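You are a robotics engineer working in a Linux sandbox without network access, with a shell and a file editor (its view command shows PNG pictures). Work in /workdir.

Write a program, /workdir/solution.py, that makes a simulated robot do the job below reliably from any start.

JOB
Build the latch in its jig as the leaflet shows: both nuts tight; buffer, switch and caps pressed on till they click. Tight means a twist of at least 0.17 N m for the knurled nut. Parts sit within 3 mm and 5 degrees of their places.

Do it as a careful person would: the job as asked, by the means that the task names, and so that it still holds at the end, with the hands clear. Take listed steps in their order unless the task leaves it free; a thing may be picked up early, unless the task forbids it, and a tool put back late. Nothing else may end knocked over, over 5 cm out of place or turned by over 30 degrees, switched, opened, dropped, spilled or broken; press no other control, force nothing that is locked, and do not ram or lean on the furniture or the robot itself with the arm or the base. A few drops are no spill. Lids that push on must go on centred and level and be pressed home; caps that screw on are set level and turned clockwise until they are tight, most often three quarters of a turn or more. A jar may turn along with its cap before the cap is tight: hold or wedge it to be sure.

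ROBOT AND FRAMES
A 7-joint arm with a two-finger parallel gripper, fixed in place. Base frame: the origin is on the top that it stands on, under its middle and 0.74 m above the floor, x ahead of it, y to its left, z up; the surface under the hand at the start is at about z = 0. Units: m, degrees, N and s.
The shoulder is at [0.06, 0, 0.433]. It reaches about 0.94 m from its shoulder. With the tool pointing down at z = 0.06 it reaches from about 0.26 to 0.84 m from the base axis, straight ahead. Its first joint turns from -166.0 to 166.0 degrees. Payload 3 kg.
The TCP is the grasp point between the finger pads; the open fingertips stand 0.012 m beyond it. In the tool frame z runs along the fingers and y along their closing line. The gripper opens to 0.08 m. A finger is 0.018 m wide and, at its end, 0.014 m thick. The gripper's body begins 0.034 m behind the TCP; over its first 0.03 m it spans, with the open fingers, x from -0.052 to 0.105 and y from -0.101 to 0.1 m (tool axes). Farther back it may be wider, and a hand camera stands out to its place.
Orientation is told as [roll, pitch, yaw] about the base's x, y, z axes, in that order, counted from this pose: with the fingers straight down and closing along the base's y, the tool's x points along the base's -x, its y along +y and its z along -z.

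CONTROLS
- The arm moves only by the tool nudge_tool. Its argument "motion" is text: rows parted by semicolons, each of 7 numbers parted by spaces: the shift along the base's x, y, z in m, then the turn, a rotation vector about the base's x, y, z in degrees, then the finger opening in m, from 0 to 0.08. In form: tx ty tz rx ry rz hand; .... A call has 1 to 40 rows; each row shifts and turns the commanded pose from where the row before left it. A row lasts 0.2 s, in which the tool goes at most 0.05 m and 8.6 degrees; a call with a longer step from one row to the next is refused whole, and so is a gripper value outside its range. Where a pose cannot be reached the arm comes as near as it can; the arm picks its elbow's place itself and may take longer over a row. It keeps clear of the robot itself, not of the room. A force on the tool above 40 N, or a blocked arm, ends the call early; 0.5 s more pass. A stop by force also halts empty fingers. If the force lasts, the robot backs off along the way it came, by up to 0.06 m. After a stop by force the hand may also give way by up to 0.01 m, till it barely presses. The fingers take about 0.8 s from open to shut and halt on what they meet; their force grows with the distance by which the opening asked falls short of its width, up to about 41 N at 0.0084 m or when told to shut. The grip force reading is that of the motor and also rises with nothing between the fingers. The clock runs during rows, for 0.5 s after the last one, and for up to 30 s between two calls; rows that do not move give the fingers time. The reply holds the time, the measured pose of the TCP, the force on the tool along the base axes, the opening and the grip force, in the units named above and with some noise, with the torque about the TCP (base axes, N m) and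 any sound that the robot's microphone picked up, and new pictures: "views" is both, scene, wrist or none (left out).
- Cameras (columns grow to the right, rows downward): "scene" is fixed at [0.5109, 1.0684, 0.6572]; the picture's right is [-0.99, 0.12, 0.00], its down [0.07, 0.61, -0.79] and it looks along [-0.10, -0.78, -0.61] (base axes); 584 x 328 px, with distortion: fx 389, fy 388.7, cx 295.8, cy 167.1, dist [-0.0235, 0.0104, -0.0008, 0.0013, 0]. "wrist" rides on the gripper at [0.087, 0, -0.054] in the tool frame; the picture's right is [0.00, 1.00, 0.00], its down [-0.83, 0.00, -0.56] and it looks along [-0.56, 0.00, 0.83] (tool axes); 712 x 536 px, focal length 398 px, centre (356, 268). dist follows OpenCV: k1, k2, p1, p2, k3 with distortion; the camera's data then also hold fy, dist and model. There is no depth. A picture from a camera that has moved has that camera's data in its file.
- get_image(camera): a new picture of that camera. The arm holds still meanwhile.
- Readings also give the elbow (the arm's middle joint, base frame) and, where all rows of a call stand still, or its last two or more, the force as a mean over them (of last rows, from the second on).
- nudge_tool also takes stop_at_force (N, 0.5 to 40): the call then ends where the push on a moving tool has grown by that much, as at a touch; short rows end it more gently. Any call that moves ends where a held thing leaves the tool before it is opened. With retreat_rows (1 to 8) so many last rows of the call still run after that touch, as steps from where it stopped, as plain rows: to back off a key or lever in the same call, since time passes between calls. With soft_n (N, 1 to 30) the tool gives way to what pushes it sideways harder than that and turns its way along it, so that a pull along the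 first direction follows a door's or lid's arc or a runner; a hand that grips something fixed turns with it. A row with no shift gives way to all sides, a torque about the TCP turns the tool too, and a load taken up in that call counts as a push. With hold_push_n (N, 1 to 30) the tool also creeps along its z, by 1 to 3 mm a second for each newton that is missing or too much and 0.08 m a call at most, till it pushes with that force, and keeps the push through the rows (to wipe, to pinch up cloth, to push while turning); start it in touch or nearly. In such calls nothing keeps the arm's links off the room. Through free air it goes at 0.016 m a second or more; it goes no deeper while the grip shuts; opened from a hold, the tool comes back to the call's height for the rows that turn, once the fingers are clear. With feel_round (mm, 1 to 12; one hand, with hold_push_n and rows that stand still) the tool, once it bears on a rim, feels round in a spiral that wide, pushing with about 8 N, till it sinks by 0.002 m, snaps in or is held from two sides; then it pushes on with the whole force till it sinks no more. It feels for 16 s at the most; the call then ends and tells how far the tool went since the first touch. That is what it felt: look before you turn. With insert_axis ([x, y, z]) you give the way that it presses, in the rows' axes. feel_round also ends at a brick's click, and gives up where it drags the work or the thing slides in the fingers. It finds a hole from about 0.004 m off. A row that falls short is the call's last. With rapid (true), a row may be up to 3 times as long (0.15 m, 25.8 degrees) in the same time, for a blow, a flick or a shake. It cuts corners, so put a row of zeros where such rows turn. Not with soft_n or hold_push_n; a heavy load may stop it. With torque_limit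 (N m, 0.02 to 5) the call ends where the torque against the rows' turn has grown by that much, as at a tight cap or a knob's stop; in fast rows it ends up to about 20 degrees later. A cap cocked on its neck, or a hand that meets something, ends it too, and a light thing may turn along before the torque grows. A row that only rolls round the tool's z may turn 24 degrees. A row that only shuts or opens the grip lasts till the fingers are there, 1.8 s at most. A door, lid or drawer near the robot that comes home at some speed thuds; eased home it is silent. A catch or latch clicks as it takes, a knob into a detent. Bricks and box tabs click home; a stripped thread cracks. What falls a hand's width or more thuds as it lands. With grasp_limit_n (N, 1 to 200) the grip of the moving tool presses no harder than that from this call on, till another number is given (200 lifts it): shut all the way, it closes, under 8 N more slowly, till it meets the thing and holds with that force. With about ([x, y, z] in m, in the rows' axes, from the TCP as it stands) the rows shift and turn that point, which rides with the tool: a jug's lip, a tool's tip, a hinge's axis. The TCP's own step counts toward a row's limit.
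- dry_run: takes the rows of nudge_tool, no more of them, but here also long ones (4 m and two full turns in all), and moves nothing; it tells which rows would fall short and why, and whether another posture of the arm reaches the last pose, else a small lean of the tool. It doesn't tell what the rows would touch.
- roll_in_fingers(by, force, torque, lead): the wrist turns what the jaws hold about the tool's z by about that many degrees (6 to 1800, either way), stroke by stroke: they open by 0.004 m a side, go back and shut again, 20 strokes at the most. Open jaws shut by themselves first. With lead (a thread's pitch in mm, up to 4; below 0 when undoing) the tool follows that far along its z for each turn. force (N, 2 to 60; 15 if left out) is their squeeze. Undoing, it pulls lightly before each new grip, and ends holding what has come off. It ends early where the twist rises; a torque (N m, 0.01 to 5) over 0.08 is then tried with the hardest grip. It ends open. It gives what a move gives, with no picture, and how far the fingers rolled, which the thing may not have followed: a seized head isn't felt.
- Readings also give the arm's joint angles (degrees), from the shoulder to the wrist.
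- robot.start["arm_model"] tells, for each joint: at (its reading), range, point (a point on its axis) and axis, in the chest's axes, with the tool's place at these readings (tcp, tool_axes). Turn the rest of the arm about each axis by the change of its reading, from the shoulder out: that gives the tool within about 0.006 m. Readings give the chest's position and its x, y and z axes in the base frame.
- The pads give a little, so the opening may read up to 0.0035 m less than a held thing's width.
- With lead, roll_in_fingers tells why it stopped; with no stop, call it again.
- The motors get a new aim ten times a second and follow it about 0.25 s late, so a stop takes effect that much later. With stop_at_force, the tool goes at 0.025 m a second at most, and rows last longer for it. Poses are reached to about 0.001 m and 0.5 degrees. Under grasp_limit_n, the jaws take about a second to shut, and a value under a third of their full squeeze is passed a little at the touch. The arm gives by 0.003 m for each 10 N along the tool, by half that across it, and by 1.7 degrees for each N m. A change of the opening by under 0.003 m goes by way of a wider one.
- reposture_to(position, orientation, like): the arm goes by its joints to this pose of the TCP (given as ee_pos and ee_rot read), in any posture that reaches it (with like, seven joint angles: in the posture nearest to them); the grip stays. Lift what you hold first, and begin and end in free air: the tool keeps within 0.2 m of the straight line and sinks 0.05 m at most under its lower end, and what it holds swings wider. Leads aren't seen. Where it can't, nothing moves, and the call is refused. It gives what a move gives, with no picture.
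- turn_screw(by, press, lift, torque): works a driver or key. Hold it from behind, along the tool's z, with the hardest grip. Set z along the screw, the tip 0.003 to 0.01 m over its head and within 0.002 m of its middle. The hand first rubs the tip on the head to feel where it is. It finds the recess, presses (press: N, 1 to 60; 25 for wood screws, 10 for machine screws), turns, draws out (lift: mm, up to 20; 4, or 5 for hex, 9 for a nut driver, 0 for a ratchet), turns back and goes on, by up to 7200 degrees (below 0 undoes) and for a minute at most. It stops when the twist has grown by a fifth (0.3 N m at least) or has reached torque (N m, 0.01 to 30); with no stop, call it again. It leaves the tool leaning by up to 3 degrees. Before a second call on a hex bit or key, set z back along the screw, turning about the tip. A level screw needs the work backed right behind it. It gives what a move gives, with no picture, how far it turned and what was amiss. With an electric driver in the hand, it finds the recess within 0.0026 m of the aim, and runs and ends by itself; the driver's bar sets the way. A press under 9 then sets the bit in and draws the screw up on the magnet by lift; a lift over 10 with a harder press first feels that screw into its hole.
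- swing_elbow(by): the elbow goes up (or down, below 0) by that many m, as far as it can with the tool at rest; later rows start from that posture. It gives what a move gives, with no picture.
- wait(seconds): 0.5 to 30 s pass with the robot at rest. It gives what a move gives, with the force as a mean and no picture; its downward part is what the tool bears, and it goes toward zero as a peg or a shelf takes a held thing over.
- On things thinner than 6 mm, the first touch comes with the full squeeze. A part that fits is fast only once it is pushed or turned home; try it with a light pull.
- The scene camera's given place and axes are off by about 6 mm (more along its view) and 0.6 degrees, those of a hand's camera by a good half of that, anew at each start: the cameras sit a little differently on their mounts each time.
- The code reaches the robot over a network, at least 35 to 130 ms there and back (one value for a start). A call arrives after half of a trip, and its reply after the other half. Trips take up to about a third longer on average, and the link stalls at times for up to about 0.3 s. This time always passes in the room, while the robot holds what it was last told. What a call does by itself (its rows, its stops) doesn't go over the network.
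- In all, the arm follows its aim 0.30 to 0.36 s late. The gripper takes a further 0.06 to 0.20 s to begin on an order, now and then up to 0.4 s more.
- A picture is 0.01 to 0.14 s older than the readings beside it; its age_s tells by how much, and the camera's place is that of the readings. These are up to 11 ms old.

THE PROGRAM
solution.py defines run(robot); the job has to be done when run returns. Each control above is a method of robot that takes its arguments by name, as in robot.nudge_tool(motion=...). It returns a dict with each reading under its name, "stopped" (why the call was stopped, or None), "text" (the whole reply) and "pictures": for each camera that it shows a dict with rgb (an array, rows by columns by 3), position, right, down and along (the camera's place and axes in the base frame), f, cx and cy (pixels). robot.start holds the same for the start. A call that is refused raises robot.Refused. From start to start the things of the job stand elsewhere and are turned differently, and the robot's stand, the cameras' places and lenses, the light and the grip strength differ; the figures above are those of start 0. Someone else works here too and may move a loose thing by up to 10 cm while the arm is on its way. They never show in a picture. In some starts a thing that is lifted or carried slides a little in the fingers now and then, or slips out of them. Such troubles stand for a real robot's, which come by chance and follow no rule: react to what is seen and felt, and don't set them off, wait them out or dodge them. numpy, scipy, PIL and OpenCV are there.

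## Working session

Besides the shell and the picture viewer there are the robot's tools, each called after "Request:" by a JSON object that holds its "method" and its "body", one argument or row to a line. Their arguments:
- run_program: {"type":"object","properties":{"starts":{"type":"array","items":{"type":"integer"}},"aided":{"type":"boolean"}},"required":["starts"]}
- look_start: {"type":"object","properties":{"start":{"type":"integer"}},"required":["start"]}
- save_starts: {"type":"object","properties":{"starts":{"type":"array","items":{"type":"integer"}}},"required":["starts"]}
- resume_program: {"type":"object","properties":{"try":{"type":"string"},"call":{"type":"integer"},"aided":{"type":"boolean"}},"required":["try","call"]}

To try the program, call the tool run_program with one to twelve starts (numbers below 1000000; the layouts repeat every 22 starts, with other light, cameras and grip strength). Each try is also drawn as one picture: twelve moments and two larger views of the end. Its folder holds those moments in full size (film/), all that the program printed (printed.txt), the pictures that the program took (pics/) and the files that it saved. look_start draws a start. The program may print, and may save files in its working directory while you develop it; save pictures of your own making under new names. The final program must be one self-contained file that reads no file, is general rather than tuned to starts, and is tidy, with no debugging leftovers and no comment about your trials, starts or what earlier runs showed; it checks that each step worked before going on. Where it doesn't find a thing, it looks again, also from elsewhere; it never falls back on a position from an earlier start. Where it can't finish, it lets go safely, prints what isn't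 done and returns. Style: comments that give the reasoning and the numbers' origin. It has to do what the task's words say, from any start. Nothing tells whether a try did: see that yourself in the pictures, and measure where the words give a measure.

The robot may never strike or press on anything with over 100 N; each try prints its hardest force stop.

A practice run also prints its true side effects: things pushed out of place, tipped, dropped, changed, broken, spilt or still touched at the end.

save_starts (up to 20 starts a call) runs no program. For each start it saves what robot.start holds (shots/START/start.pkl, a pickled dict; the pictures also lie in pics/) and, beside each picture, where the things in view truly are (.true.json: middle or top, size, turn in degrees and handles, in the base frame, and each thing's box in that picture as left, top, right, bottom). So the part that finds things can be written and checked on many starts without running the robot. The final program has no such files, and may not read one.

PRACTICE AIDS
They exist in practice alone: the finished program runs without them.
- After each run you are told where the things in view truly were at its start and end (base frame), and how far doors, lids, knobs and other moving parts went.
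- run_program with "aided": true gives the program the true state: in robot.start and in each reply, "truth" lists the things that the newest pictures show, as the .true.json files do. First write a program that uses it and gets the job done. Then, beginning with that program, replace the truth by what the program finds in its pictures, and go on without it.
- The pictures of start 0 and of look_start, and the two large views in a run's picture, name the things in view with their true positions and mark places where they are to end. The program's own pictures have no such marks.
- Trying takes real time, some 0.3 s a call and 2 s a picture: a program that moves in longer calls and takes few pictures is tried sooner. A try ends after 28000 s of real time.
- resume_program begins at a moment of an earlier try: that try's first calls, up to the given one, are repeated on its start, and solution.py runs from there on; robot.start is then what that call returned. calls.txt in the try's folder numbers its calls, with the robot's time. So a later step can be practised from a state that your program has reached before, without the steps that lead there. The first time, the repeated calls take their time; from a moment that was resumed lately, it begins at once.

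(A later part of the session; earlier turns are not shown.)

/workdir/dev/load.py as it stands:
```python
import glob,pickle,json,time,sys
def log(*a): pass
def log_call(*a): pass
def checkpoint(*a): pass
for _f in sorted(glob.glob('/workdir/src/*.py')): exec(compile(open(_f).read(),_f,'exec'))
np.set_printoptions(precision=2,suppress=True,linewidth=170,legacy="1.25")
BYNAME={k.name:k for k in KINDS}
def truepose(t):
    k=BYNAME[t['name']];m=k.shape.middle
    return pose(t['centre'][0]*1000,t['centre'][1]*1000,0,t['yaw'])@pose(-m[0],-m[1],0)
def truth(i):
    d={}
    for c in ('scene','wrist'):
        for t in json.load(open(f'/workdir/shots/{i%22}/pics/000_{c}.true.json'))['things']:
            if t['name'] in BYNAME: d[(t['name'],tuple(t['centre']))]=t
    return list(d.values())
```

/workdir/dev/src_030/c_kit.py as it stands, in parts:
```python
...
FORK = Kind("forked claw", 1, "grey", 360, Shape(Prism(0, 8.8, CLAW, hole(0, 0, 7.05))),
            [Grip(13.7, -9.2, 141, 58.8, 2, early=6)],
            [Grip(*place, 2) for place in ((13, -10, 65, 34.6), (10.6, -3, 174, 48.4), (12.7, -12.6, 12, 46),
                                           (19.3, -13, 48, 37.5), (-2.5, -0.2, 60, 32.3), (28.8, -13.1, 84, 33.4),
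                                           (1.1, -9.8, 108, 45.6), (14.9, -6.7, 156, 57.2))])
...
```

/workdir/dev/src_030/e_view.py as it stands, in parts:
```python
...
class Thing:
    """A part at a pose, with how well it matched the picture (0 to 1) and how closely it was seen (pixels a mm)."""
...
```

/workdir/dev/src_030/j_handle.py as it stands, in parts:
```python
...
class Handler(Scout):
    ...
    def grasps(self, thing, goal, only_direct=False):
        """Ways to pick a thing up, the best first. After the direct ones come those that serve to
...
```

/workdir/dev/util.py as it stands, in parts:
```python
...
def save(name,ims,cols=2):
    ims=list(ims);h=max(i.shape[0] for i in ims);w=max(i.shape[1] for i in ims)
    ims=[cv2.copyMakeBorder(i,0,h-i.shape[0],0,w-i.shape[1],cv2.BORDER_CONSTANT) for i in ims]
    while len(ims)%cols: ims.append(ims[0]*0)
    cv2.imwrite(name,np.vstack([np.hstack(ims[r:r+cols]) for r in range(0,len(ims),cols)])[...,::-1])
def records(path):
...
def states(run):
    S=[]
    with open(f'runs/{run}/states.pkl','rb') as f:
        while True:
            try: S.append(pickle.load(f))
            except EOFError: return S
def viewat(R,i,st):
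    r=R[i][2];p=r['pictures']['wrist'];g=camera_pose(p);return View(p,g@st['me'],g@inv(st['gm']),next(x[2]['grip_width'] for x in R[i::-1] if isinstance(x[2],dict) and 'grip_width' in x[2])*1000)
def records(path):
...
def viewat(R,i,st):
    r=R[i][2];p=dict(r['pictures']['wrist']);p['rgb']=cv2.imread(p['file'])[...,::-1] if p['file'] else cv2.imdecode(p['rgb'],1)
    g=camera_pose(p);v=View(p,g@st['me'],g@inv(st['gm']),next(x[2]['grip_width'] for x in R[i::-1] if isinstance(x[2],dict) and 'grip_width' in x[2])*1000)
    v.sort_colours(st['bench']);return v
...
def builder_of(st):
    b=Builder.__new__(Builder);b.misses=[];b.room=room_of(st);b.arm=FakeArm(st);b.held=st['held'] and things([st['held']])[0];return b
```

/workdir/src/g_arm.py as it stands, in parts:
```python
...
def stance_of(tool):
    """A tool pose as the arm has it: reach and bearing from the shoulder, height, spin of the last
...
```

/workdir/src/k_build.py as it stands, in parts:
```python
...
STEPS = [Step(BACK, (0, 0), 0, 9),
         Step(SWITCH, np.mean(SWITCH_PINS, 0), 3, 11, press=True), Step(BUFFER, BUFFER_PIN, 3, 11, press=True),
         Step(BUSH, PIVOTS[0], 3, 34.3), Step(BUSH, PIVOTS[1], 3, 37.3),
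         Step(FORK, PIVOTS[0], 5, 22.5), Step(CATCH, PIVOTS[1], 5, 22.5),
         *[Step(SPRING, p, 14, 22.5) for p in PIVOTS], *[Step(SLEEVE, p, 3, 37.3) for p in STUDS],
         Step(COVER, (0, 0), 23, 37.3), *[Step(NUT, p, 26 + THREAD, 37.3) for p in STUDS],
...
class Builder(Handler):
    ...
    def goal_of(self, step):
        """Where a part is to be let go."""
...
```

View /workdir/pics/s1.png

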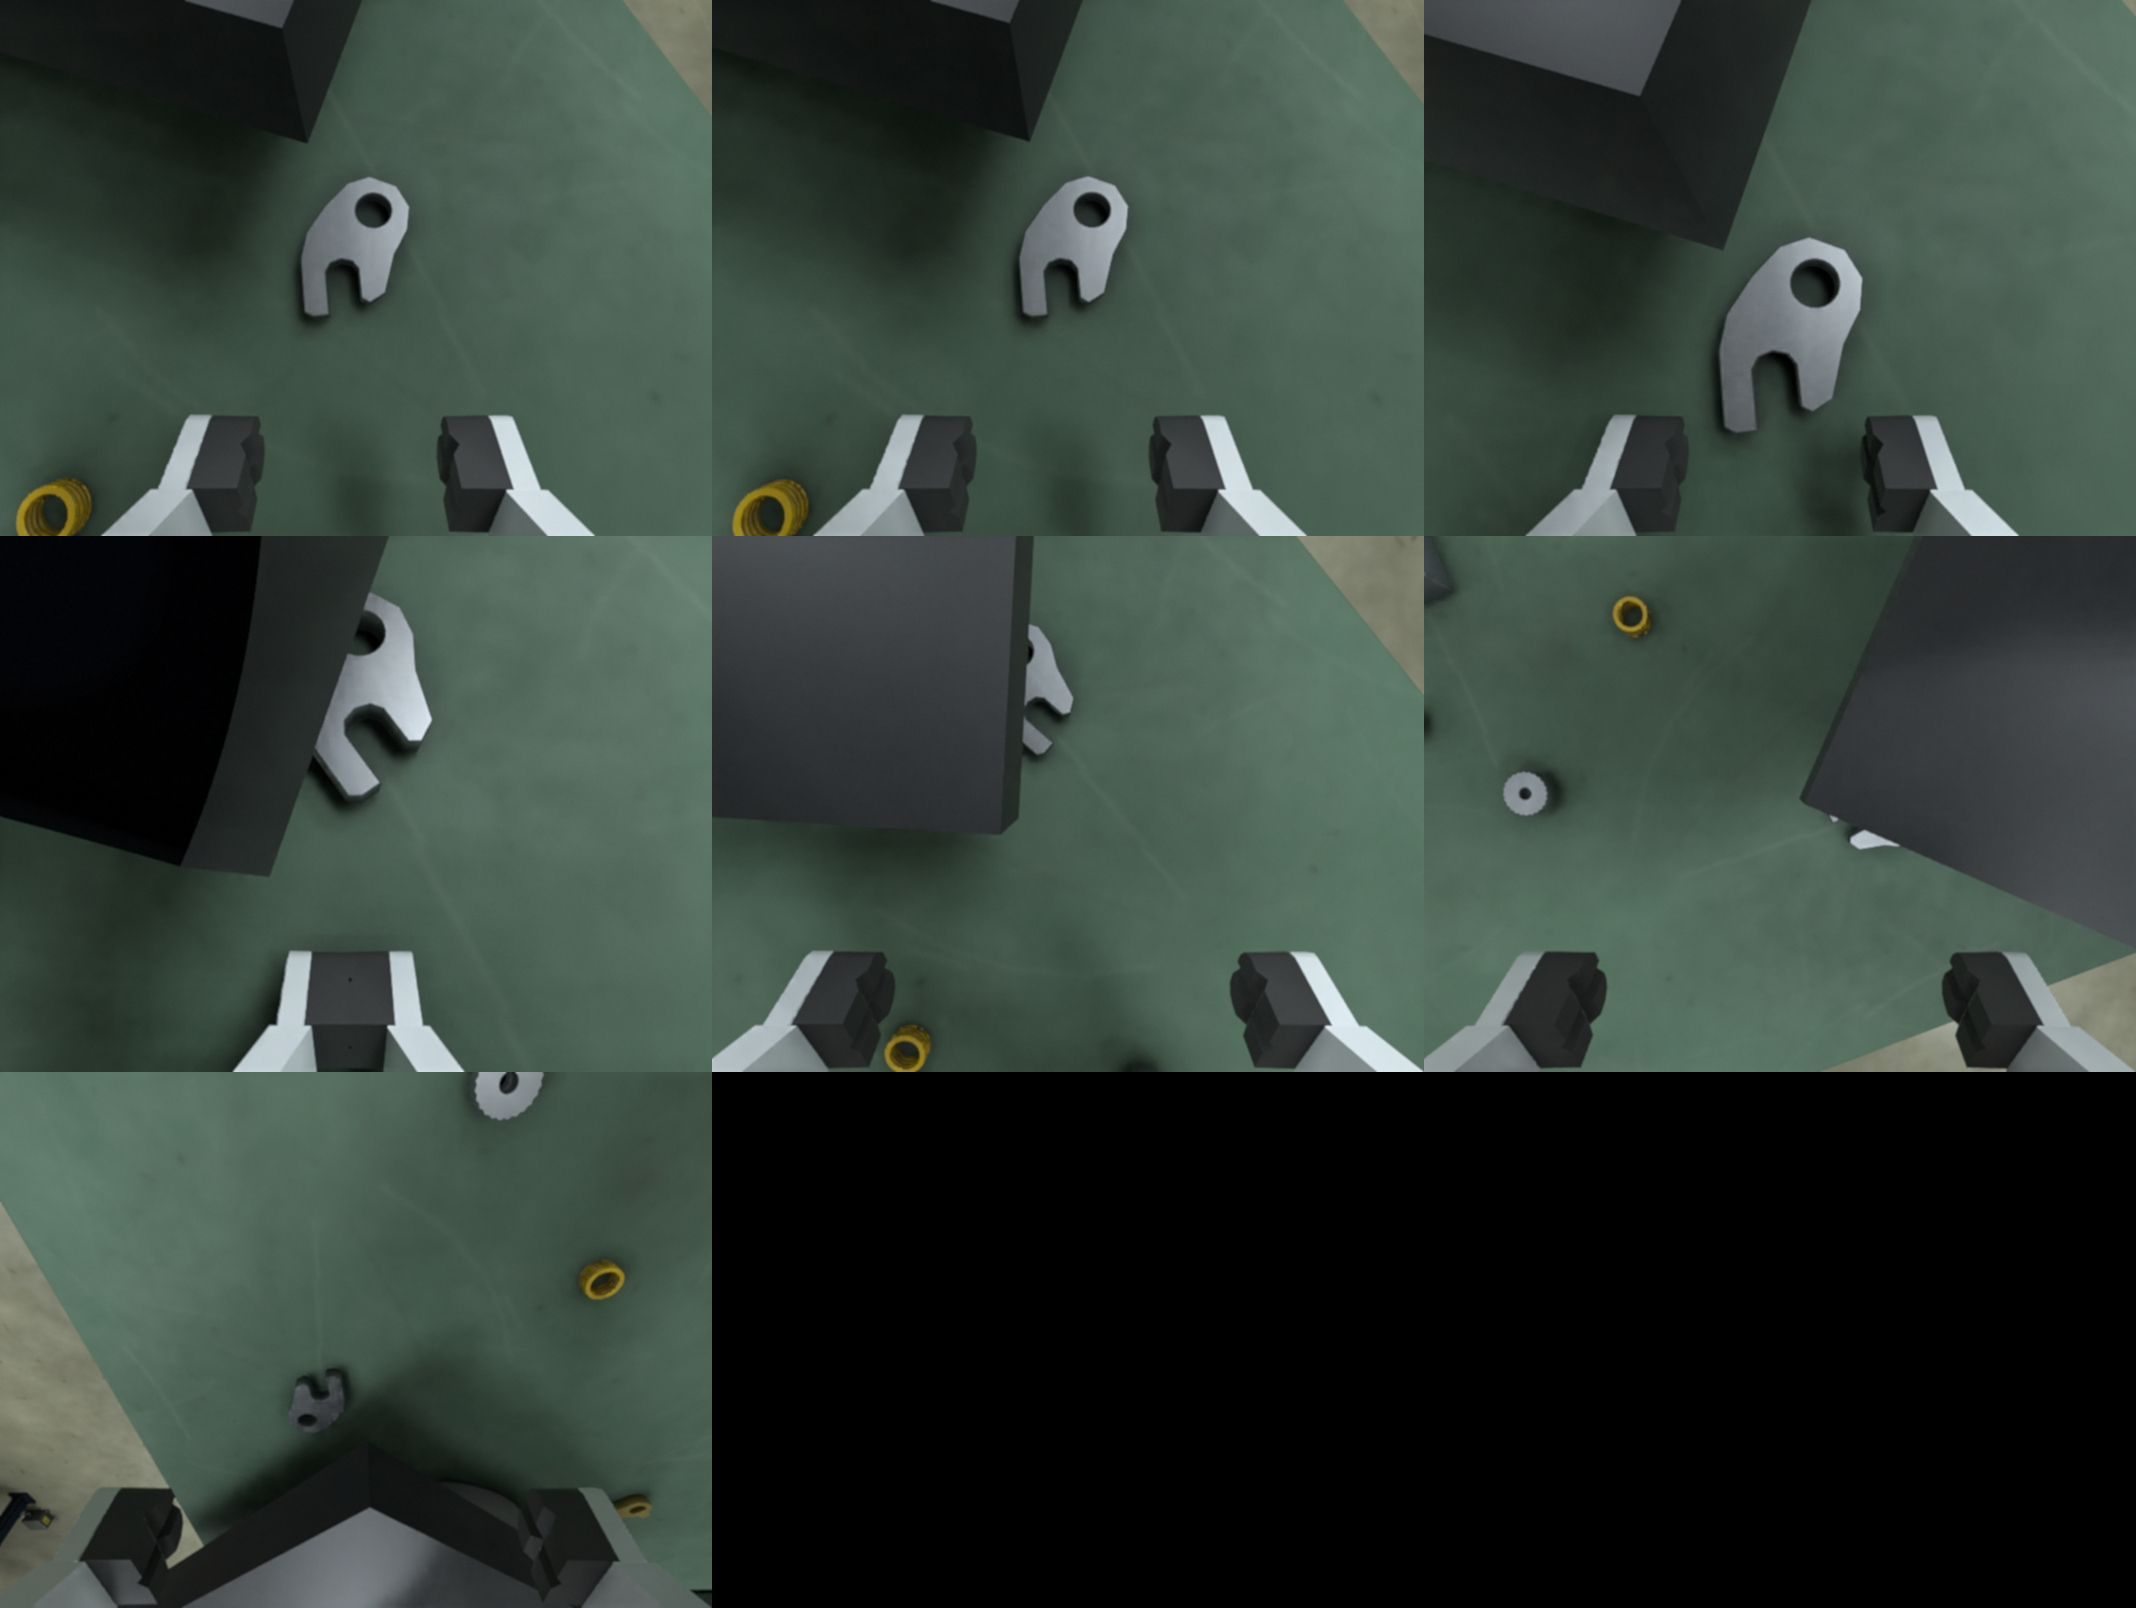

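```bash
cd /workdir; ls -d runs/*start24 runs/*start2; for d in runs/*start24; do grep -E "MISSED|examined|GAVE|stray" $d/log.txt | head -12 | cut -c1-170; done; cat > /tmp/v4.py <<'EOF'
exec(open('/workdir/dev/util.py').read())
run='031_start46';R=records(run);S=states(run)
st=[s for n,t,s in S if n==166][-1]
b=builder_of(st)
b.room.loose=[t for t in b.room.loose if t.kind is not FORK]
th=Thing(FORK,truepose(dict(name='forked claw',centre=[0.093,0.21],yaw=52)))
b.room.loose.append(th)
goal=b.goal_of(STEPS[5])
t0=time.time()
for g in itertools.islice(b.grasps(th,goal),8): print(stance_of(g.tool).round(),round(g.grip.width,1),g.skew,round(time.time()-t0,1))
EOF
OMP_NUM_THREADS=1 python3 /tmp/v4.py; grep -h -B0 -A0 "examined" runs/0[12]*/log.txt runs/03*/log.txt | wc -l; grep -H "MISSED" runs/02[019]*/log.txt runs/03*/log.txt | cut -c1-150
```

```text
runs/011_start2
runs/019_start24
runs/020_start24
[169] GAVE UP the forked claw cannot be reached
[130] MISSED forked claw [ 0.32  1.17 -0.21] 41.099999999999994
[143] GAVE UP the forked claw cannot be reached
73
runs/020_start24/log.txt:[130] MISSED forked claw [ 0.32  1.17 -0.21] 41.099999999999994
runs/021_start43/log.txt:[189] MISSED forked claw [-0.97  1.84 -0.9 ] 53.699999999999996
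runs/031_start46/log.txt:[174] MISSED forked claw [ 1.22 -0.33 -0.71] 41.099999999999994
```

```bash
cd /workdir; ls runs/020_start24 | grep -v jpg | head -20; tail -22 runs/020_start24/log.txt | cut -c1-190; echo; tail -12 runs/019_start24/log.txt | cut -c1-190; echo; grep -n -i "claw" runs/011_start2/log.txt | head; grep -H -E "seen .* 0\.[0-4][0-9]?$|seen .* 0\.5[0-5]?$" runs/02[019]*/log.txt runs/03*/log.txt | cut -c1-150
```

```text
calls.txt
film
film.png
log.txt
pics
printed.txt
rec.pkl
solution.py
states.pkl
[119] seat err [ 0.72 -0.59  0.1 ] [-0.02  0.11 -0.16] [-0.4, 0.4, 0.6] height 0.1
[119] checkpoint seat flanged bush
[122] placed flanged bush [0.24 0.77] 69.66 support 0.87 151 colour [0.97 1.  ] hand said [-0.06  0.9 ] 268.2
[122] checkpoint flanged bush
[125] approach forked claw False False [255.02  64.91  16.81 -47.43  33.88  31.12] 33.4 41.4 [34.3, 35.2, 11.5, 142.1, 19.0, 46.4, 10.2]
[125]   seen forked claw [ 0.09 -0.18 -0.  ] [-0.   -0.   -0.11] 0.86
[127] approach forked claw True False [254.86  64.87  16.81 -47.5   33.92  31.08] 33.4 41.4 [36.0, 40.0, 11.9, 143.9, 22.1, 39.8, 8.1]
[127]   seen forked claw [-0.16  0.26  0.  ] [-0.    0.   -0.23] 0.87
[130] MISSED forked claw [ 0.32  1.17 -0.21] 41.099999999999994
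[138] TROUBLE the forked claw cannot be reached [193.4 271.9 144.9] 80.0
[138] checkpoint trouble
[139] TROUBLE the forked claw cannot be reached [193.4 271.9 144.9] 80.0
[139] checkpoint trouble
[140] TROUBLE the forked claw cannot be reached [193.4 271.9 144.9] 80.0
[140] checkpoint trouble
[141] TROUBLE the forked claw cannot be reached [193.3 271.9 144.9] 80.0
[141] checkpoint trouble
[142] TROUBLE the forked claw cannot be reached [193.4 271.9 144.9] 80.0
[142] checkpoint trouble
[143] TROUBLE the forked claw cannot be reached [193.4 271.9 144.9] 80.0
[143] checkpoint trouble
[143] GAVE UP the forked claw cannot be reached

[148] checkpoint trouble
[153] scene view
[155] scene view
[155] TROUBLE the forked claw cannot be reached [452.9 169.3 103.1] 80.10000000000001
[155] checkpoint trouble
[160] scene view
[162] scene view
[162] TROUBLE the forked claw cannot be reached [437.6 155.9 103.3] 80.10000000000001
[162] checkpoint trouble
[167] scene view
[169] scene view
[169] GAVE UP the forked claw cannot be reached

runs/020_start25/log.txt:[158]   seen pawl [0. 0. 0.] [0. 0. 0.] 0.0
runs/020_start25/log.txt:[171]   seen pawl [0. 0. 0.] [0. 0. 0.] 0.0
runs/020_start25/log.txt:[185]   seen pawl [0. 0. 0.] [0. 0. 0.] 0.0
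runs/020_start25/log.txt:[198]   seen pawl [0. 0. 0.] [0. 0. 0.] 0.0
runs/020_start25/log.txt:[210]   seen pawl [0. 0. 0.] [0. 0. 0.] 0.0
runs/020_start25/log.txt:[225]   seen pawl [0. 0. 0.] [0. 0. 0.] 0.0
runs/020_start25/log.txt:[238]   seen pawl [0. 0. 0.] [0. 0. 0.] 0.0
runs/020_start25/log.txt:[251]   seen pawl [0. 0. 0.] [0. 0. 0.] 0.0
runs/020_start25/log.txt:[266]   seen pawl [0. 0. 0.] [0. 0. 0.] 0.0
runs/020_start25/log.txt:[278]   seen pawl [0. 0. 0.] [0. 0. 0.] 0.0
runs/020_start25/log.txt:[290]   seen pawl [0. 0. 0.] [0. 0. 0.] 0.0
runs/020_start25/log.txt:[303]   seen pawl [0. 0. 0.] [0. 0. 0.] 0.0
runs/020_start25/log.txt:[317]   seen pawl [0. 0. 0.] [0. 0. 0.] 0.0
runs/020_start25/log.txt:[329]   seen pawl [0. 0. 0.] [0. 0. 0.] 0.0
runs/020_start35/log.txt:[199]   seen spacer sleeve [0. 0. 0.] [0. 0. 0.] 0.0
runs/020_start35/log.txt:[224]   seen spacer sleeve [0. 0. 0.] [0. 0. 0.] 0.0
runs/020_start35/log.txt:[237]   seen spacer sleeve [0. 0. 0.] [0. 0. 0.] 0.0
runs/020_start35/log.txt:[250]   seen spacer sleeve [0. 0. 0.] [0. 0. 0.] 0.0
runs/020_start35/log.txt:[264]   seen spacer sleeve [0. 0. 0.] [0. 0. 0.] 0.0
runs/020_start35/log.txt:[274]   seen spacer sleeve [0. 0. 0.] [0. 0. 0.] 0.0
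runs/020_start35/log.txt:[283]   seen spacer sleeve [0. 0. 0.] [0. 0. 0.] 0.0
runs/020_start35/log.txt:[294]   seen spacer sleeve [0. 0. 0.] [0. 0. 0.] 0.0
runs/020_start35/log.txt:[309]   seen spacer sleeve [0. 0. 0.] [0. 0. 0.] 0.0
runs/021_start33/log.txt:[76]   seen flanged bush [0. 0. 0.] [0. 0. 0.] 0.0
runs/021_start41/log.txt:[77]   seen flanged bush [0. 0. 0.] [0. 0. 0.] 0.0
runs/029_start54/log.txt:[26]   seen back plate [0. 0. 0.] [0. 0. 0.] 0.0
runs/030_start50/log.txt:[159]   seen coil spring [0. 0. 0.] [0. 0. 0.] 0.0
runs/031_start57/log.txt:[123]   seen forked claw [0. 0. 0.] [0. 0. 0.] 0.0
runs/031_start61/log.txt:[52]   seen sensor switch [0. 0. 0.] [0. 0. 0.] 0.0
```

```bash
cd /workdir; for f in runs/02[019]*/log.txt runs/03*/log.txt; do grep -A3 -E "approach .* True False" $f | grep -E "approach|shut|MISSED" | paste - - | grep -E "claw|pawl" | cut -c1-330 | sed -E 's/\[[-0-9., ]{40,}\]\t/ /' | sed "s|^|${f:5:11} |" | cut -c1-230; done; cat > /tmp/v5.py <<'EOF'
exec(open('/workdir/dev/util.py').read())
ims=[]
for run,a in (('020_start24',127),('021_start43',186)):
    R=records(run);st=states(run)[3][2]
    for i in range(a-1,a+4):
        n,kw,r=R[i]
        if r.get('pictures'): ims.append(viewat(R,i,st).rgb); print(run,i,r['ee_pos'],r['ee_rot'],r['grip_width'])
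R=records('031_start46');st=states('031_start46')[3][2]
v=viewat(R,173,st).rgb; ims.append(cv2.resize(v[336:536,230:480],None,fx=2.68,fy=2.68,interpolation=cv2.INTER_CUBIC))
v=viewat(R,171,st).rgb; ims.append(cv2.resize(v[386:536,100:300],None,fx=3.5,fy=3.5,interpolation=cv2.INTER_CUBIC))
save('pics/s2.png',ims,3)
EOF
OMP_NUM_THREADS=1 python3 /tmp/v5.py
```

```text
020_start1/ [153] approach forked claw True False [311.25  58.55  14.     7.48   0.    -0.  ] 32.3 40.3  [155] shut 32.1 32.3 25.8 [-0.1, 0.2, 0.3] middle [16.9  -0.93  8.66] moved [ 0.26 -0.39  0.  ] [ 0.   -0.   -0.46] 0.62
020_start20 [136] approach forked claw True False [552.56  53.13  15.61  90.85 -12.    -0.18] 46 54.0  [138] shut 35.4 46 44.1 [-0.6, -0.2, 0.4] middle [-8.45 -0.56 10.77] moved [-1.71 -1.25  0.  ] [-0.  -0.   5.1] 0.06
020_start24 [127] approach forked claw True False [254.86  64.87  16.81 -47.5   33.92  31.08] 33.4 41.4  [130] MISSED forked claw [ 0.32  1.17 -0.21] 41.099999999999994
020_start25 [125] approach forked claw True False [258.19  69.52  17.   -50.88  29.48  23.98] 48.4 56.4  [127] shut 48.2 48.4 27.6 [-0.4, 0.0, 1.1] middle [-4.64 -2.39 13.21] moved [ 0.25 -0.15 -0.  ] [-0.  -0.   0.1] 0.51
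020_start25 [158] approach pawl True False [233.86  97.91  28.89  -7.49   3.91  29.74] 5 13.0  [171] approach pawl True False [233.88  97.83  28.89  -7.16   3.74  29.77] 5 13.0 [84.6, 31.0, 7.8, 155.2, -7.9, 24.4, 9.7]
020_start25 [185] approach pawl True False [233.79  97.86  28.89  -7.36   3.84  29.75] 5 13.0 [85.4, 30.8, 7.4, 155.4, -6.4, 24.1, 9.0]	[198] approach pawl True False [233.64  97.85  28.89  -7.23   3.77  29.76] 5 13.0 [89.1, 30.3,
020_start25 [210] approach pawl True False [233.77  97.85  28.89  -7.32   3.82  29.76] 5 13.0 [89.2, 30.7, 4.8, 155.7, -2.2, 23.7, 5.7]	[225] approach pawl True False [233.57  97.85  28.89  -7.34   3.83  29.75] 5 13.0 [68.8, 32.8,
020_start25 [238] approach pawl True False [233.82  97.83  28.89  -7.1    3.71  29.77] 5 13.0 [88.7, 30.7, 5.3, 155.6, -2.3, 23.9, 6.1]	[251] approach pawl True False [233.82  97.87  28.89  -7.32   3.82  29.76] 5 13.0 [91.4, 30.5,
020_start25 [266] approach pawl True False [233.78  97.91  28.89  -7.3    3.81  29.76] 5 13.0 [87.6, 30.7, 6.1, 155.7, -4.0, 24.0, 7.2]	[278] approach pawl True False [233.5   97.86  28.89  -7.4    3.86  29.75] 5 13.0 [88.7, 30.3,
020_start25 [290] approach pawl True False [233.71  97.9   28.89  -7.33   3.83  29.75] 5 13.0 [89.8, 30.3, 4.7, 155.6, -1.5, 24.2, 5.8]	[303] approach pawl True False [233.65  97.86  28.89  -7.45   3.89  29.75] 5 13.0 [88.8, 30.1,
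020_start25 [317] approach pawl True False [233.61  97.82  28.89  -7.38   3.85  29.75] 5 13.0  [329] approach pawl True False [233.93  97.91  28.89  -7.01   3.66  29.78] 5 13.0 [86.5, 30.5, 6.8, 155.7, -6.1, 24.3, 8.8]
020_start31 [135] approach pawl True False [212.59  13.99  27.61  29.22  -5.86  10.47] 5 13.0  [137] shut 4.4 5 23.2 [-0.4, -0.1, 0.3] middle [ 7.08 10.13 15.05] moved [ 0.47 -0.29  0.  ] [-0.    0.   -0.18] 0.88
020_start33 [127] approach pawl True False [183.69  51.24  28.89 -50.4   23.11  19.12] 5 13.0  [129] shut 4.2 5 43.2 [0.4, -0.3, -0.9] middle [-16.48   9.43   7.75] moved [-0.08 -0.66 -0.  ] [-0.    0.    0.38] 0.0
020_start35 [114] approach forked claw True False [600.04  12.    14.    56.82  -0.     0.  ] 58.8 66.8  [116] shut 59.0 58.8 30.9 [0.4, 0.4, 0.6] middle [ 0.09 -2.14 10.14] moved [0.5  0.21 0.  ] [ 0.   -0.   -0.11] 0.79
020_start35 [143] approach pawl True False [825.02  15.8   28.5   16.82   6.37 -21.06] 5 13.0 [13.3, 77.4, 3.3, 56.7, 8.6, 25.5, -26.3]	[145] shut 4.1 5 30.7 [1.0, 0.0, -0.3] middle [-5.57 -1.66 17.23] moved [-0.01 -0.74 -0.  ] [ 
020_start40 [131] approach forked claw True False [320.13   6.69  14.   156.19   0.    -0.  ] 33.4 41.4  [133] shut 32.4 33.4 23.4 [0.0, -0.3, 0.5] middle [-19.83  -4.2    8.83] moved [-0.54  2.2   0.  ] [0.   0.   1.44] 0.72
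020_start40 [154] approach pawl True False [181.62 -42.51  28.82 166.84   6.38  27.26] 5 13.0  [156] shut 4.3 5 24.6 [0.3, -1.2, -0.6] middle [ 12.1  -12.65  10.51] moved [1.   0.94 0.  ] [-0.    0.   -1.32] 0.61
020_start41 [125] approach forked claw True False [193.61 -28.06  16.89   9.35  -4.87  29.6 ] 37.5 45.5  [127] shut 36.3 37.5 28.0 [-0.8, -0.3, -0.2] middle [ 1.73 -1.14 16.06] moved [-1.32 -0.83  0.  ] [-0.   -0.   -3.18] 0.66
020_start41 [148] approach pawl True False [463.54  33.57  26.   -60.23  -0.    -0.  ] 5 13.0  [150] shut 4.3 5 27.6 [-0.7, 0.2, 0.9] middle [ 10.17 -10.06  12.32] moved [0.19 0.16 0.  ] [-0.   -0.    0.13] 0.73
020_start43 [140] approach forked claw True False [555.52  38.66  14.   164.67   0.    -0.  ] 45.6 53.6  [153] approach pawl True False [391.15  41.03  26.   -60.73  -0.    -0.  ] 5 13.0 [43.6, 35.1, 3.4, 148.0, 28.6, -3.6, 37.7]
020_start7/ [155] approach forked claw True False [541.89  10.32  14.   -50.46  -0.    -0.  ] 58.8 66.8  [157] shut 58.8 58.8 25.9 [0.6, 0.1, 0.5] middle [-0.06  1.88  9.19] moved [-0.72 -0.85  0.  ] [ 0.    0.   -0.14] 0.83
021_start25 [117] approach forked claw True False [252.49  69.38  17.   -68.67  35.4   13.82] 57.2 65.2  [119] shut 48.1 57.2 28.0 [-0.5, -0.4, -0.3] middle [-6.51  2.14 11.33] moved [-0.19 -2.82  0.  ] [ 0.  -0.  -3.1] 0.07
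021_start25 [155] approach pawl True False [233.91  97.85  29.    -7.33   4.85  37.69] 5 13.0  [157] shut 4.1 5 27.4 [0.3, 0.1, 0.3] middle [-11.15  13.71  11.4 ] moved [ 2.06 -0.03  0.  ] [0. 0. 0.] 0.0
021_start31 [136] approach pawl True False [212.53  14.02  27.61  29.28  -5.87  10.47] 5 13.0  [138] shut 3.9 5 22.9 [0.3, 0.2, 0.4] middle [ 6.41 10.36 15.22] moved [-0.24  0.61  0.  ] [-0.    0.    0.47] 0.81
021_start33 [126] approach pawl True False [183.79  51.26  28.89 -50.58  23.17  19.05] 5 13.0  [128] shut 4.0 5 42.7 [0.5, -1.4, 0.1] middle [-16.12   9.38   8.17] moved [-0.01  1.07  0.  ] [0. 0. 0.] 0.0
021_start35 [114] approach forked claw True False [599.88  12.04  14.    56.73   0.    -0.  ] 58.8 66.8  [116] shut 58.6 58.8 30.1 [0.5, 0.3, 0.2] middle [ 0.39 -1.96 10.5 ] moved [ 1.39 -0.32  0.  ] [ 0.   -0.   -0.16] 0.75
021_start35 [144] approach pawl True False [824.92  15.8   28.5   16.82   6.37 -21.06] 5 13.0 [12.1, 78.5, 5.3, 55.4, 5.2, 25.1, -25.2]	[146] shut 4.0 5 31.0 [-0.2, 0.5, -0.1] middle [-6.54 -1.96 19.9 ] moved [-0.25  0.68 -0.  ] [
021_start38 [119] approach forked claw True False [479.04 -49.62  14.    66.91   0.    -0.  ] 58.8 66.8  [121] shut 59.1 58.8 25.8 [0.0, -0.9, 1.0] middle [-0.65 -2.15 10.67] moved [0.6  0.13 0.  ] [-0.   -0.    0.05] 0.65
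021_start40 [113] approach forked claw True False [307.3    8.14  14.    31.65  -0.     0.  ] 58.8 66.8  [115] shut 58.6 58.8 24.2 [0.9, -0.2, -0.7] middle [ 0.35  1.71 10.86] moved [ 0.18 -0.44 -0.  ] [-0.   -0.   -0.01] 0.77
021_start40 [141] approach pawl True False [182.02 -42.66  28.89  46.48 -21.75  20.66] 5 13.0  [143] shut 4.3 5 23.8 [-0.4, -0.6, 1.0] middle [-19.79   0.48   5.77] moved [ 0.71 -1.39  0.  ] [0.   0.   2.58] 0.76
021_start41 [113] approach forked claw True False [189.28 -29.34  16.5  154.9    9.33  19.92] 46 54.0  [115] shut 46.0 46 28.0 [-0.2, -0.3, -1.1] middle [-1.23 -1.06 12.94] moved [-1.35  0.84  0.  ] [-0.    0.    0.19] 0.58
021_start43 [171] approach forked claw True False [566.53  37.98  14.    18.42  -0.     0.  ] 58.8 66.8  [173] shut 58.8 58.8 28.3 [0.1, 0.3, 0.2] middle [-0.98  2.28  9.28] moved [0.42 0.18 0.  ] [-0.   0.  -0.4] 0.5
021_start43 [186] approach forked claw True False [552.46  39.06  14.   162.81   0.    -0.  ] 45.6 53.6  [189] MISSED forked claw [-0.97  1.84 -0.9 ] 53.699999999999996
029_start45 [134] approach forked claw True False [311.43  58.63  14.     7.48   0.    -0.  ] 32.3 40.3  [136] shut 31.9 32.3 37.8 [-0.1, 0.1, -0.2] middle [16.57 -0.96  9.24] moved [-0.26 -0.34  0.  ] [ 0.   -0.    0.31] 0.61
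029_start53 [131] approach pawl True False [212.51  13.87  27.61  29.33  -5.88  10.46] 5 13.0  [133] shut 3.8 5 42.0 [0.4, -0.2, 0.4] middle [ 5.83 10.21 15.3 ] moved [ 0.88 -0.95  0.  ] [-0.    0.   -1.14] 0.64
029_start55 [158] approach pawl True False [184.63  51.13  29.   -39.68  24.26  29.24] 5 13.0  [160] shut 3.6 5 42.0 [-0.9, -1.0, 0.4] middle [-20.3    7.45   4.46] moved [0.42 0.18 0.  ] [ 0.   -0.    0.36] 0.48
030_start50 [115] approach forked claw True False [251.17  16.5   15.61  45.72  -8.59   8.38] 58.8 66.8  [117] shut 59.0 58.8 32.8 [-0.2, -0.3, -0.1] middle [-5.23  2.31 10.9 ] moved [-1.39  0.65  0.  ] [-0.   -0.   -0.02] 0.57
031_start46 [171] approach forked claw True False [256.07  64.55  16.81 -47.38  33.85  31.15] 33.4 41.4 [48.3, 39.3, 2.7, 142.9, 33.1, 43.2, 0.2]	[174] MISSED forked claw [ 1.22 -0.33 -0.71] 41.099999999999994
031_start56 [126] approach forked claw True False [410.63  51.64  14.    30.65  -0.     0.  ] 58.8 66.8  [128] shut 59.0 58.8 20.3 [-0.5, 0.6, 0.6] middle [-0.71  2.29 10.31] moved [0.25 0.35 0.  ] [-0.   -0.   -0.42] 0.59
031_start57 [128] approach forked claw True False [515.04  12.78  14.    56.37  -0.     0.  ] 58.8 66.8  [130] shut 58.7 58.8 22.7 [0.3, 0.2, 0.0] middle [ 0.57 -2.1   9.37] moved [0.29 0.15 0.  ] [-0.  -0.  -0.2] 0.75
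031_start57 [161] approach pawl True False [825.27  15.81  28.5   16.7    6.32 -21.07] 5 13.0 [10.5, 79.0, 7.6, 54.5, 1.1, 26.3, -22.8]	[163] shut 4.5 5 23.3 [0.5, 0.1, 1.4] middle [-8.05 -2.11 19.34] moved [-0.44  0.73 -0.  ] [ 0
031_start60 [121] approach forked claw True False [479.47 -49.55  14.    66.82   0.    -0.  ] 58.8 66.8  [123] shut 58.7 58.8 36.8 [-0.2, -1.0, 0.3] middle [ 0.11 -2.25  9.66] moved [-0.93  1.2   0.  ] [-0.   -0.   -0.17] 0.78
031_start61 [169] approach pawl True False [216.88 -17.    27.61  34.43  -6.78   9.9 ] 5 13.0  [171] shut 3.8 5 40.1 [0.0, -0.8, -0.5] middle [ 8.59 -7.58 15.06] moved [ 0.42 -0.18  0.  ] [ 0.    0.   -0.39] 0.87
031_start62 [159] approach forked claw True False [307.15   8.27  14.    31.59  -0.    -0.  ] 58.8 66.8  [161] shut 58.7 58.8 25.8 [0.0, 0.1, 1.2] middle [-0.59  2.13 10.79] moved [-0.58  0.66  0.  ] [ 0.   -0.   -0.04] 0.64
031_start62 [191] approach pawl True False [181.7  -42.65  28.89  46.86 -21.89  20.51] 5 13.0  [193] shut 3.8 5 26.1 [-0.1, 0.1, 0.3] middle [-20.     0.43   7.52] moved [0.59 0.24 0.  ] [ 0.   -0.   -0.57] 0.67
020_start24 127 [0.1823, 0.234, 0.0318] [-0.1, 46.0, 17.3] 0.0409
020_start24 129 [0.1684, 0.2321, 0.0171] [-0.1, 46.0, 17.3] 0.0
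021_start43 186 [0.4901, 0.346, 0.0294] [-0.1, 0.1, -158.2] 0.0538
021_start43 188 [0.4881, 0.3498, 0.0135] [0.0, 0.2, -158.2] 0.0
```

View /workdir/pics/s2.png

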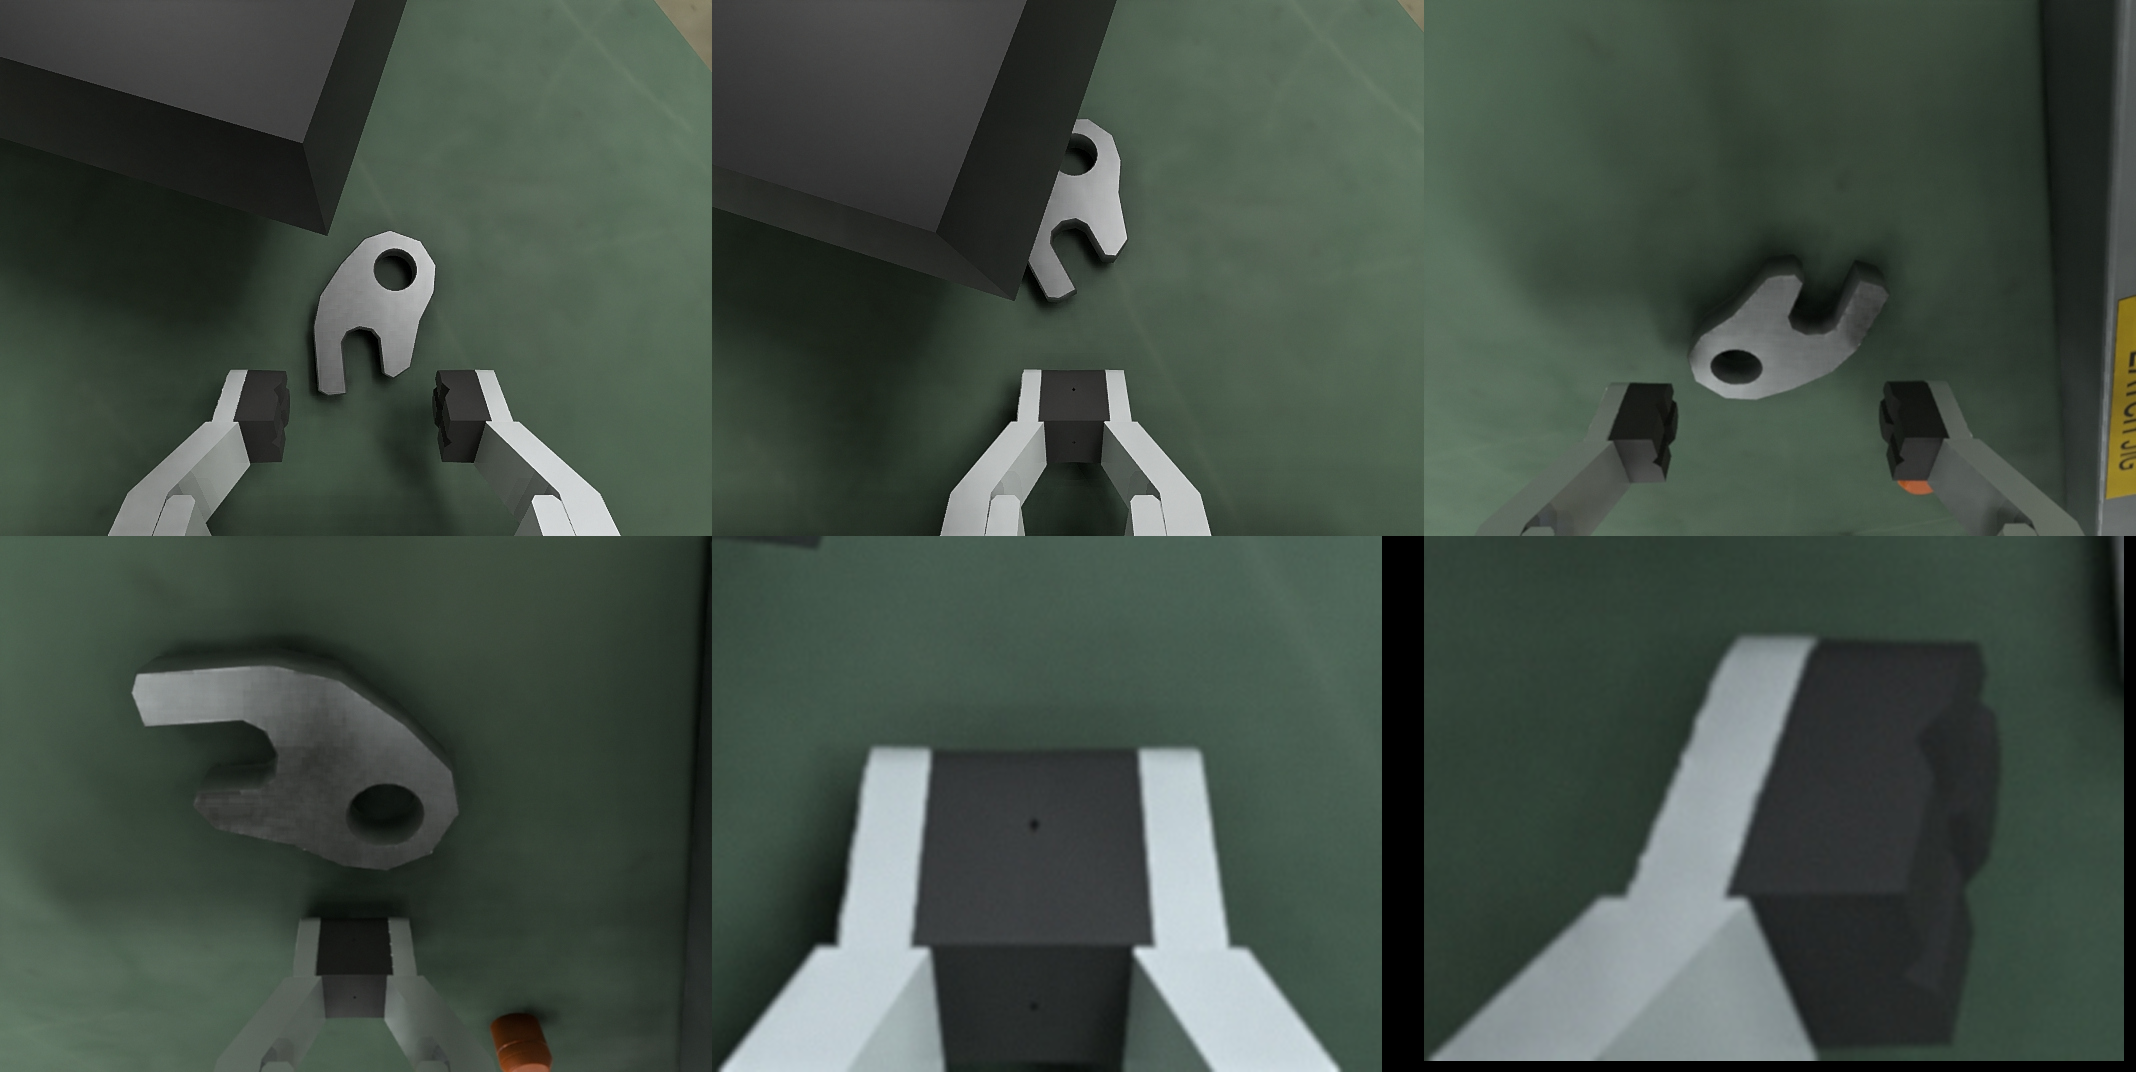

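```bash
cd /workdir; cat > /tmp/v6.py <<'EOF'
exec(open('/workdir/dev/util.py').read())
import glob
for run in sorted(glob.glob('runs/03[01]_*')+glob.glob('runs/029_*')+glob.glob('runs/021_*')):
    R=records(run)
    J=np.array([r['joint angles'] for n,kw,r in R if isinstance(r,dict) and r.get('joint angles') is not None])
    print(run[5:],'min',J.min(0),'max',J.max(0),(np.abs(J[:,4])>100).sum(), sum(1 for n,kw,r in R if n=='dry_run' and 'fall short' in r['text']))
EOF
OMP_NUM_THREADS=1 python3 /tmp/v6.py
```

```text
021_start25 min [  24.1   -5.4  -39.3   49.2  -96.2  -12.1 -173.8] max [125.4  80.2  39.5 163.9  85.6  64.5  89.5] 0 0
021_start31 min [ -51.8  -12.1  -48.    34.3 -155.3  -27.4 -156.2] max [ 63.   99.9  35.7 173.3  36.   49.6  92.5] 17 0
021_start33 min [ -34.8   -1.5  -29.6   55.1  -72.7  -31.6 -161.2] max [111.9  76.8  35.1 165.3 108.9  50.3  81.6] 4 0
021_start35 min [ -17.5   -7.9  -42.5   44.7  -82.4  -31.4 -159.5] max [ 94.3  89.2  36.  171.8  52.8  62.7  78.4] 0 0
021_start38 min [ -79.   -19.2  -48.9   40.2  -75.7  -26.6 -158.8] max [ 43.1  88.4  28.2 170.8  55.   54.5  58.1] 0 0
021_start40 min [ -50.5  -60.4 -147.7   46.9  -96.9  -21.6 -189.3] max [146.6  86.5  49.1 169.2  77.4  63.6  90.3] 0 0
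021_start41 min [ -72.1  -13.1  -48.6   48.5  -71.4  -26.  -159.3] max [ 71.1  82.2  41.6 170.9  69.4  84.5  88.6] 0 0
021_start43 min [ -30.1   -5.1  -49.    49.1  -99.   -17.6 -162.4] max [ 74.1  84.3  62.3 167.9 120.7  56.7  78.4] 7 0
029_start44 min [ -33.7   -1.8  -23.7   43.1 -124.3  -29.2 -147.9] max [ 94.6  84.8  39.2 170.5  23.1  53.3 100.8] 8 0
029_start45 min [  -0.5  -19.1  -35.6   51.7  -77.1  -19.8 -168.8] max [124.7  81.8  52.1 164.6  59.6  46.3 113.8] 0 0
029_start46 min [ 35.1 -12.2  -9.1 131.7  -2.4  38.2 -99.8] max [ 51.6   6.2   3.6 154.    0.6  42.3  88.9] 0 0
029_start48 min [  -3.8  -13.1  -38.4   55.9  -68.4  -25.4 -157.7] max [ 92.2  79.7  24.6 173.   63.9  64.4  89.2] 0 0
029_start50 min [ -80.4   -8.4  -18.2   79.4  -78.4  -20.6 -156.1] max [ 41.2  68.6  46.2 163.8  49.   43.1  85.5] 0 0
029_start53 min [ -51.    -7.9  -35.6   34.2 -157.2  -27.4 -155.6] max [ 64.1  99.9  37.2 173.2  36.6  50.6  90.4] 16 0
029_start54 min [ -72.2    4.   -25.8   66.9 -110.1  -24.7 -152.3] max [ 49.6  72.5  57.  168.9  60.3  59.3  84.1] 4 0
029_start55 min [  -3.3   -8.   -58.7   55.3 -119.6  -28.8 -150.8] max [108.6  76.3  45.  168.5 109.6  50.  105.6] 9 0
030_start50 min [ -57.4   15.5  -29.3  101.1  -76.   -28.5 -147.4] max [ 74.2  57.7  35.1 169.1 103.6  42.3  67. ] 3 0
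031_start46 min [ -44.6   -6.5 -107.4   40.1  -87.1  -20.4 -188.4] max [ 94.2  88.3  69.1 168.8  62.8  53.7  78.9] 0 0
031_start56 min [ -50.7  -17.3  -45.1   46.6  -78.8  -20.6 -148.6] max [ 63.5  83.9  50.6 167.3  62.9  51.6  79.3] 0 0
031_start57 min [ -23.5   -4.5  -37.8   44.   -88.5  -31.7 -166.8] max [ 92.   88.5  35.7 171.5  49.2  64.5  79.8] 0 0
031_start58 min [  -7.6  -16.2  -58.9   37.7 -164.8  -33.2 -171.3] max [110.   92.7  31.9 173.5  50.   65.8 120.1] 231 603
031_start59 min [ -33.8  -13.9  -56.7   43.8  -81.7  -28.8 -175.9] max [ 81.3  86.7  43.6 172.1  70.4  51.8  72.3] 0 0
031_start60 min [-120.1  -18.4  -43.    46.4 -143.3  -23.9 -187.8] max [ 27.5  99.   60.2 168.8 120.4  87.1 119.5] 158 0
031_start61 min [ -61.   -14.2  -38.8   44.9 -124.5  -28.6 -161.1] max [ 74.8  84.7  54.7 172.2  79.   52.5  71. ] 7 0
031_start62 min [ -42.9   -1.1  -37.4   45.4 -106.   -21.4 -189.6] max [ 94.6  86.   41.  170.6  77.4  47.1  86. ] 3 0
```

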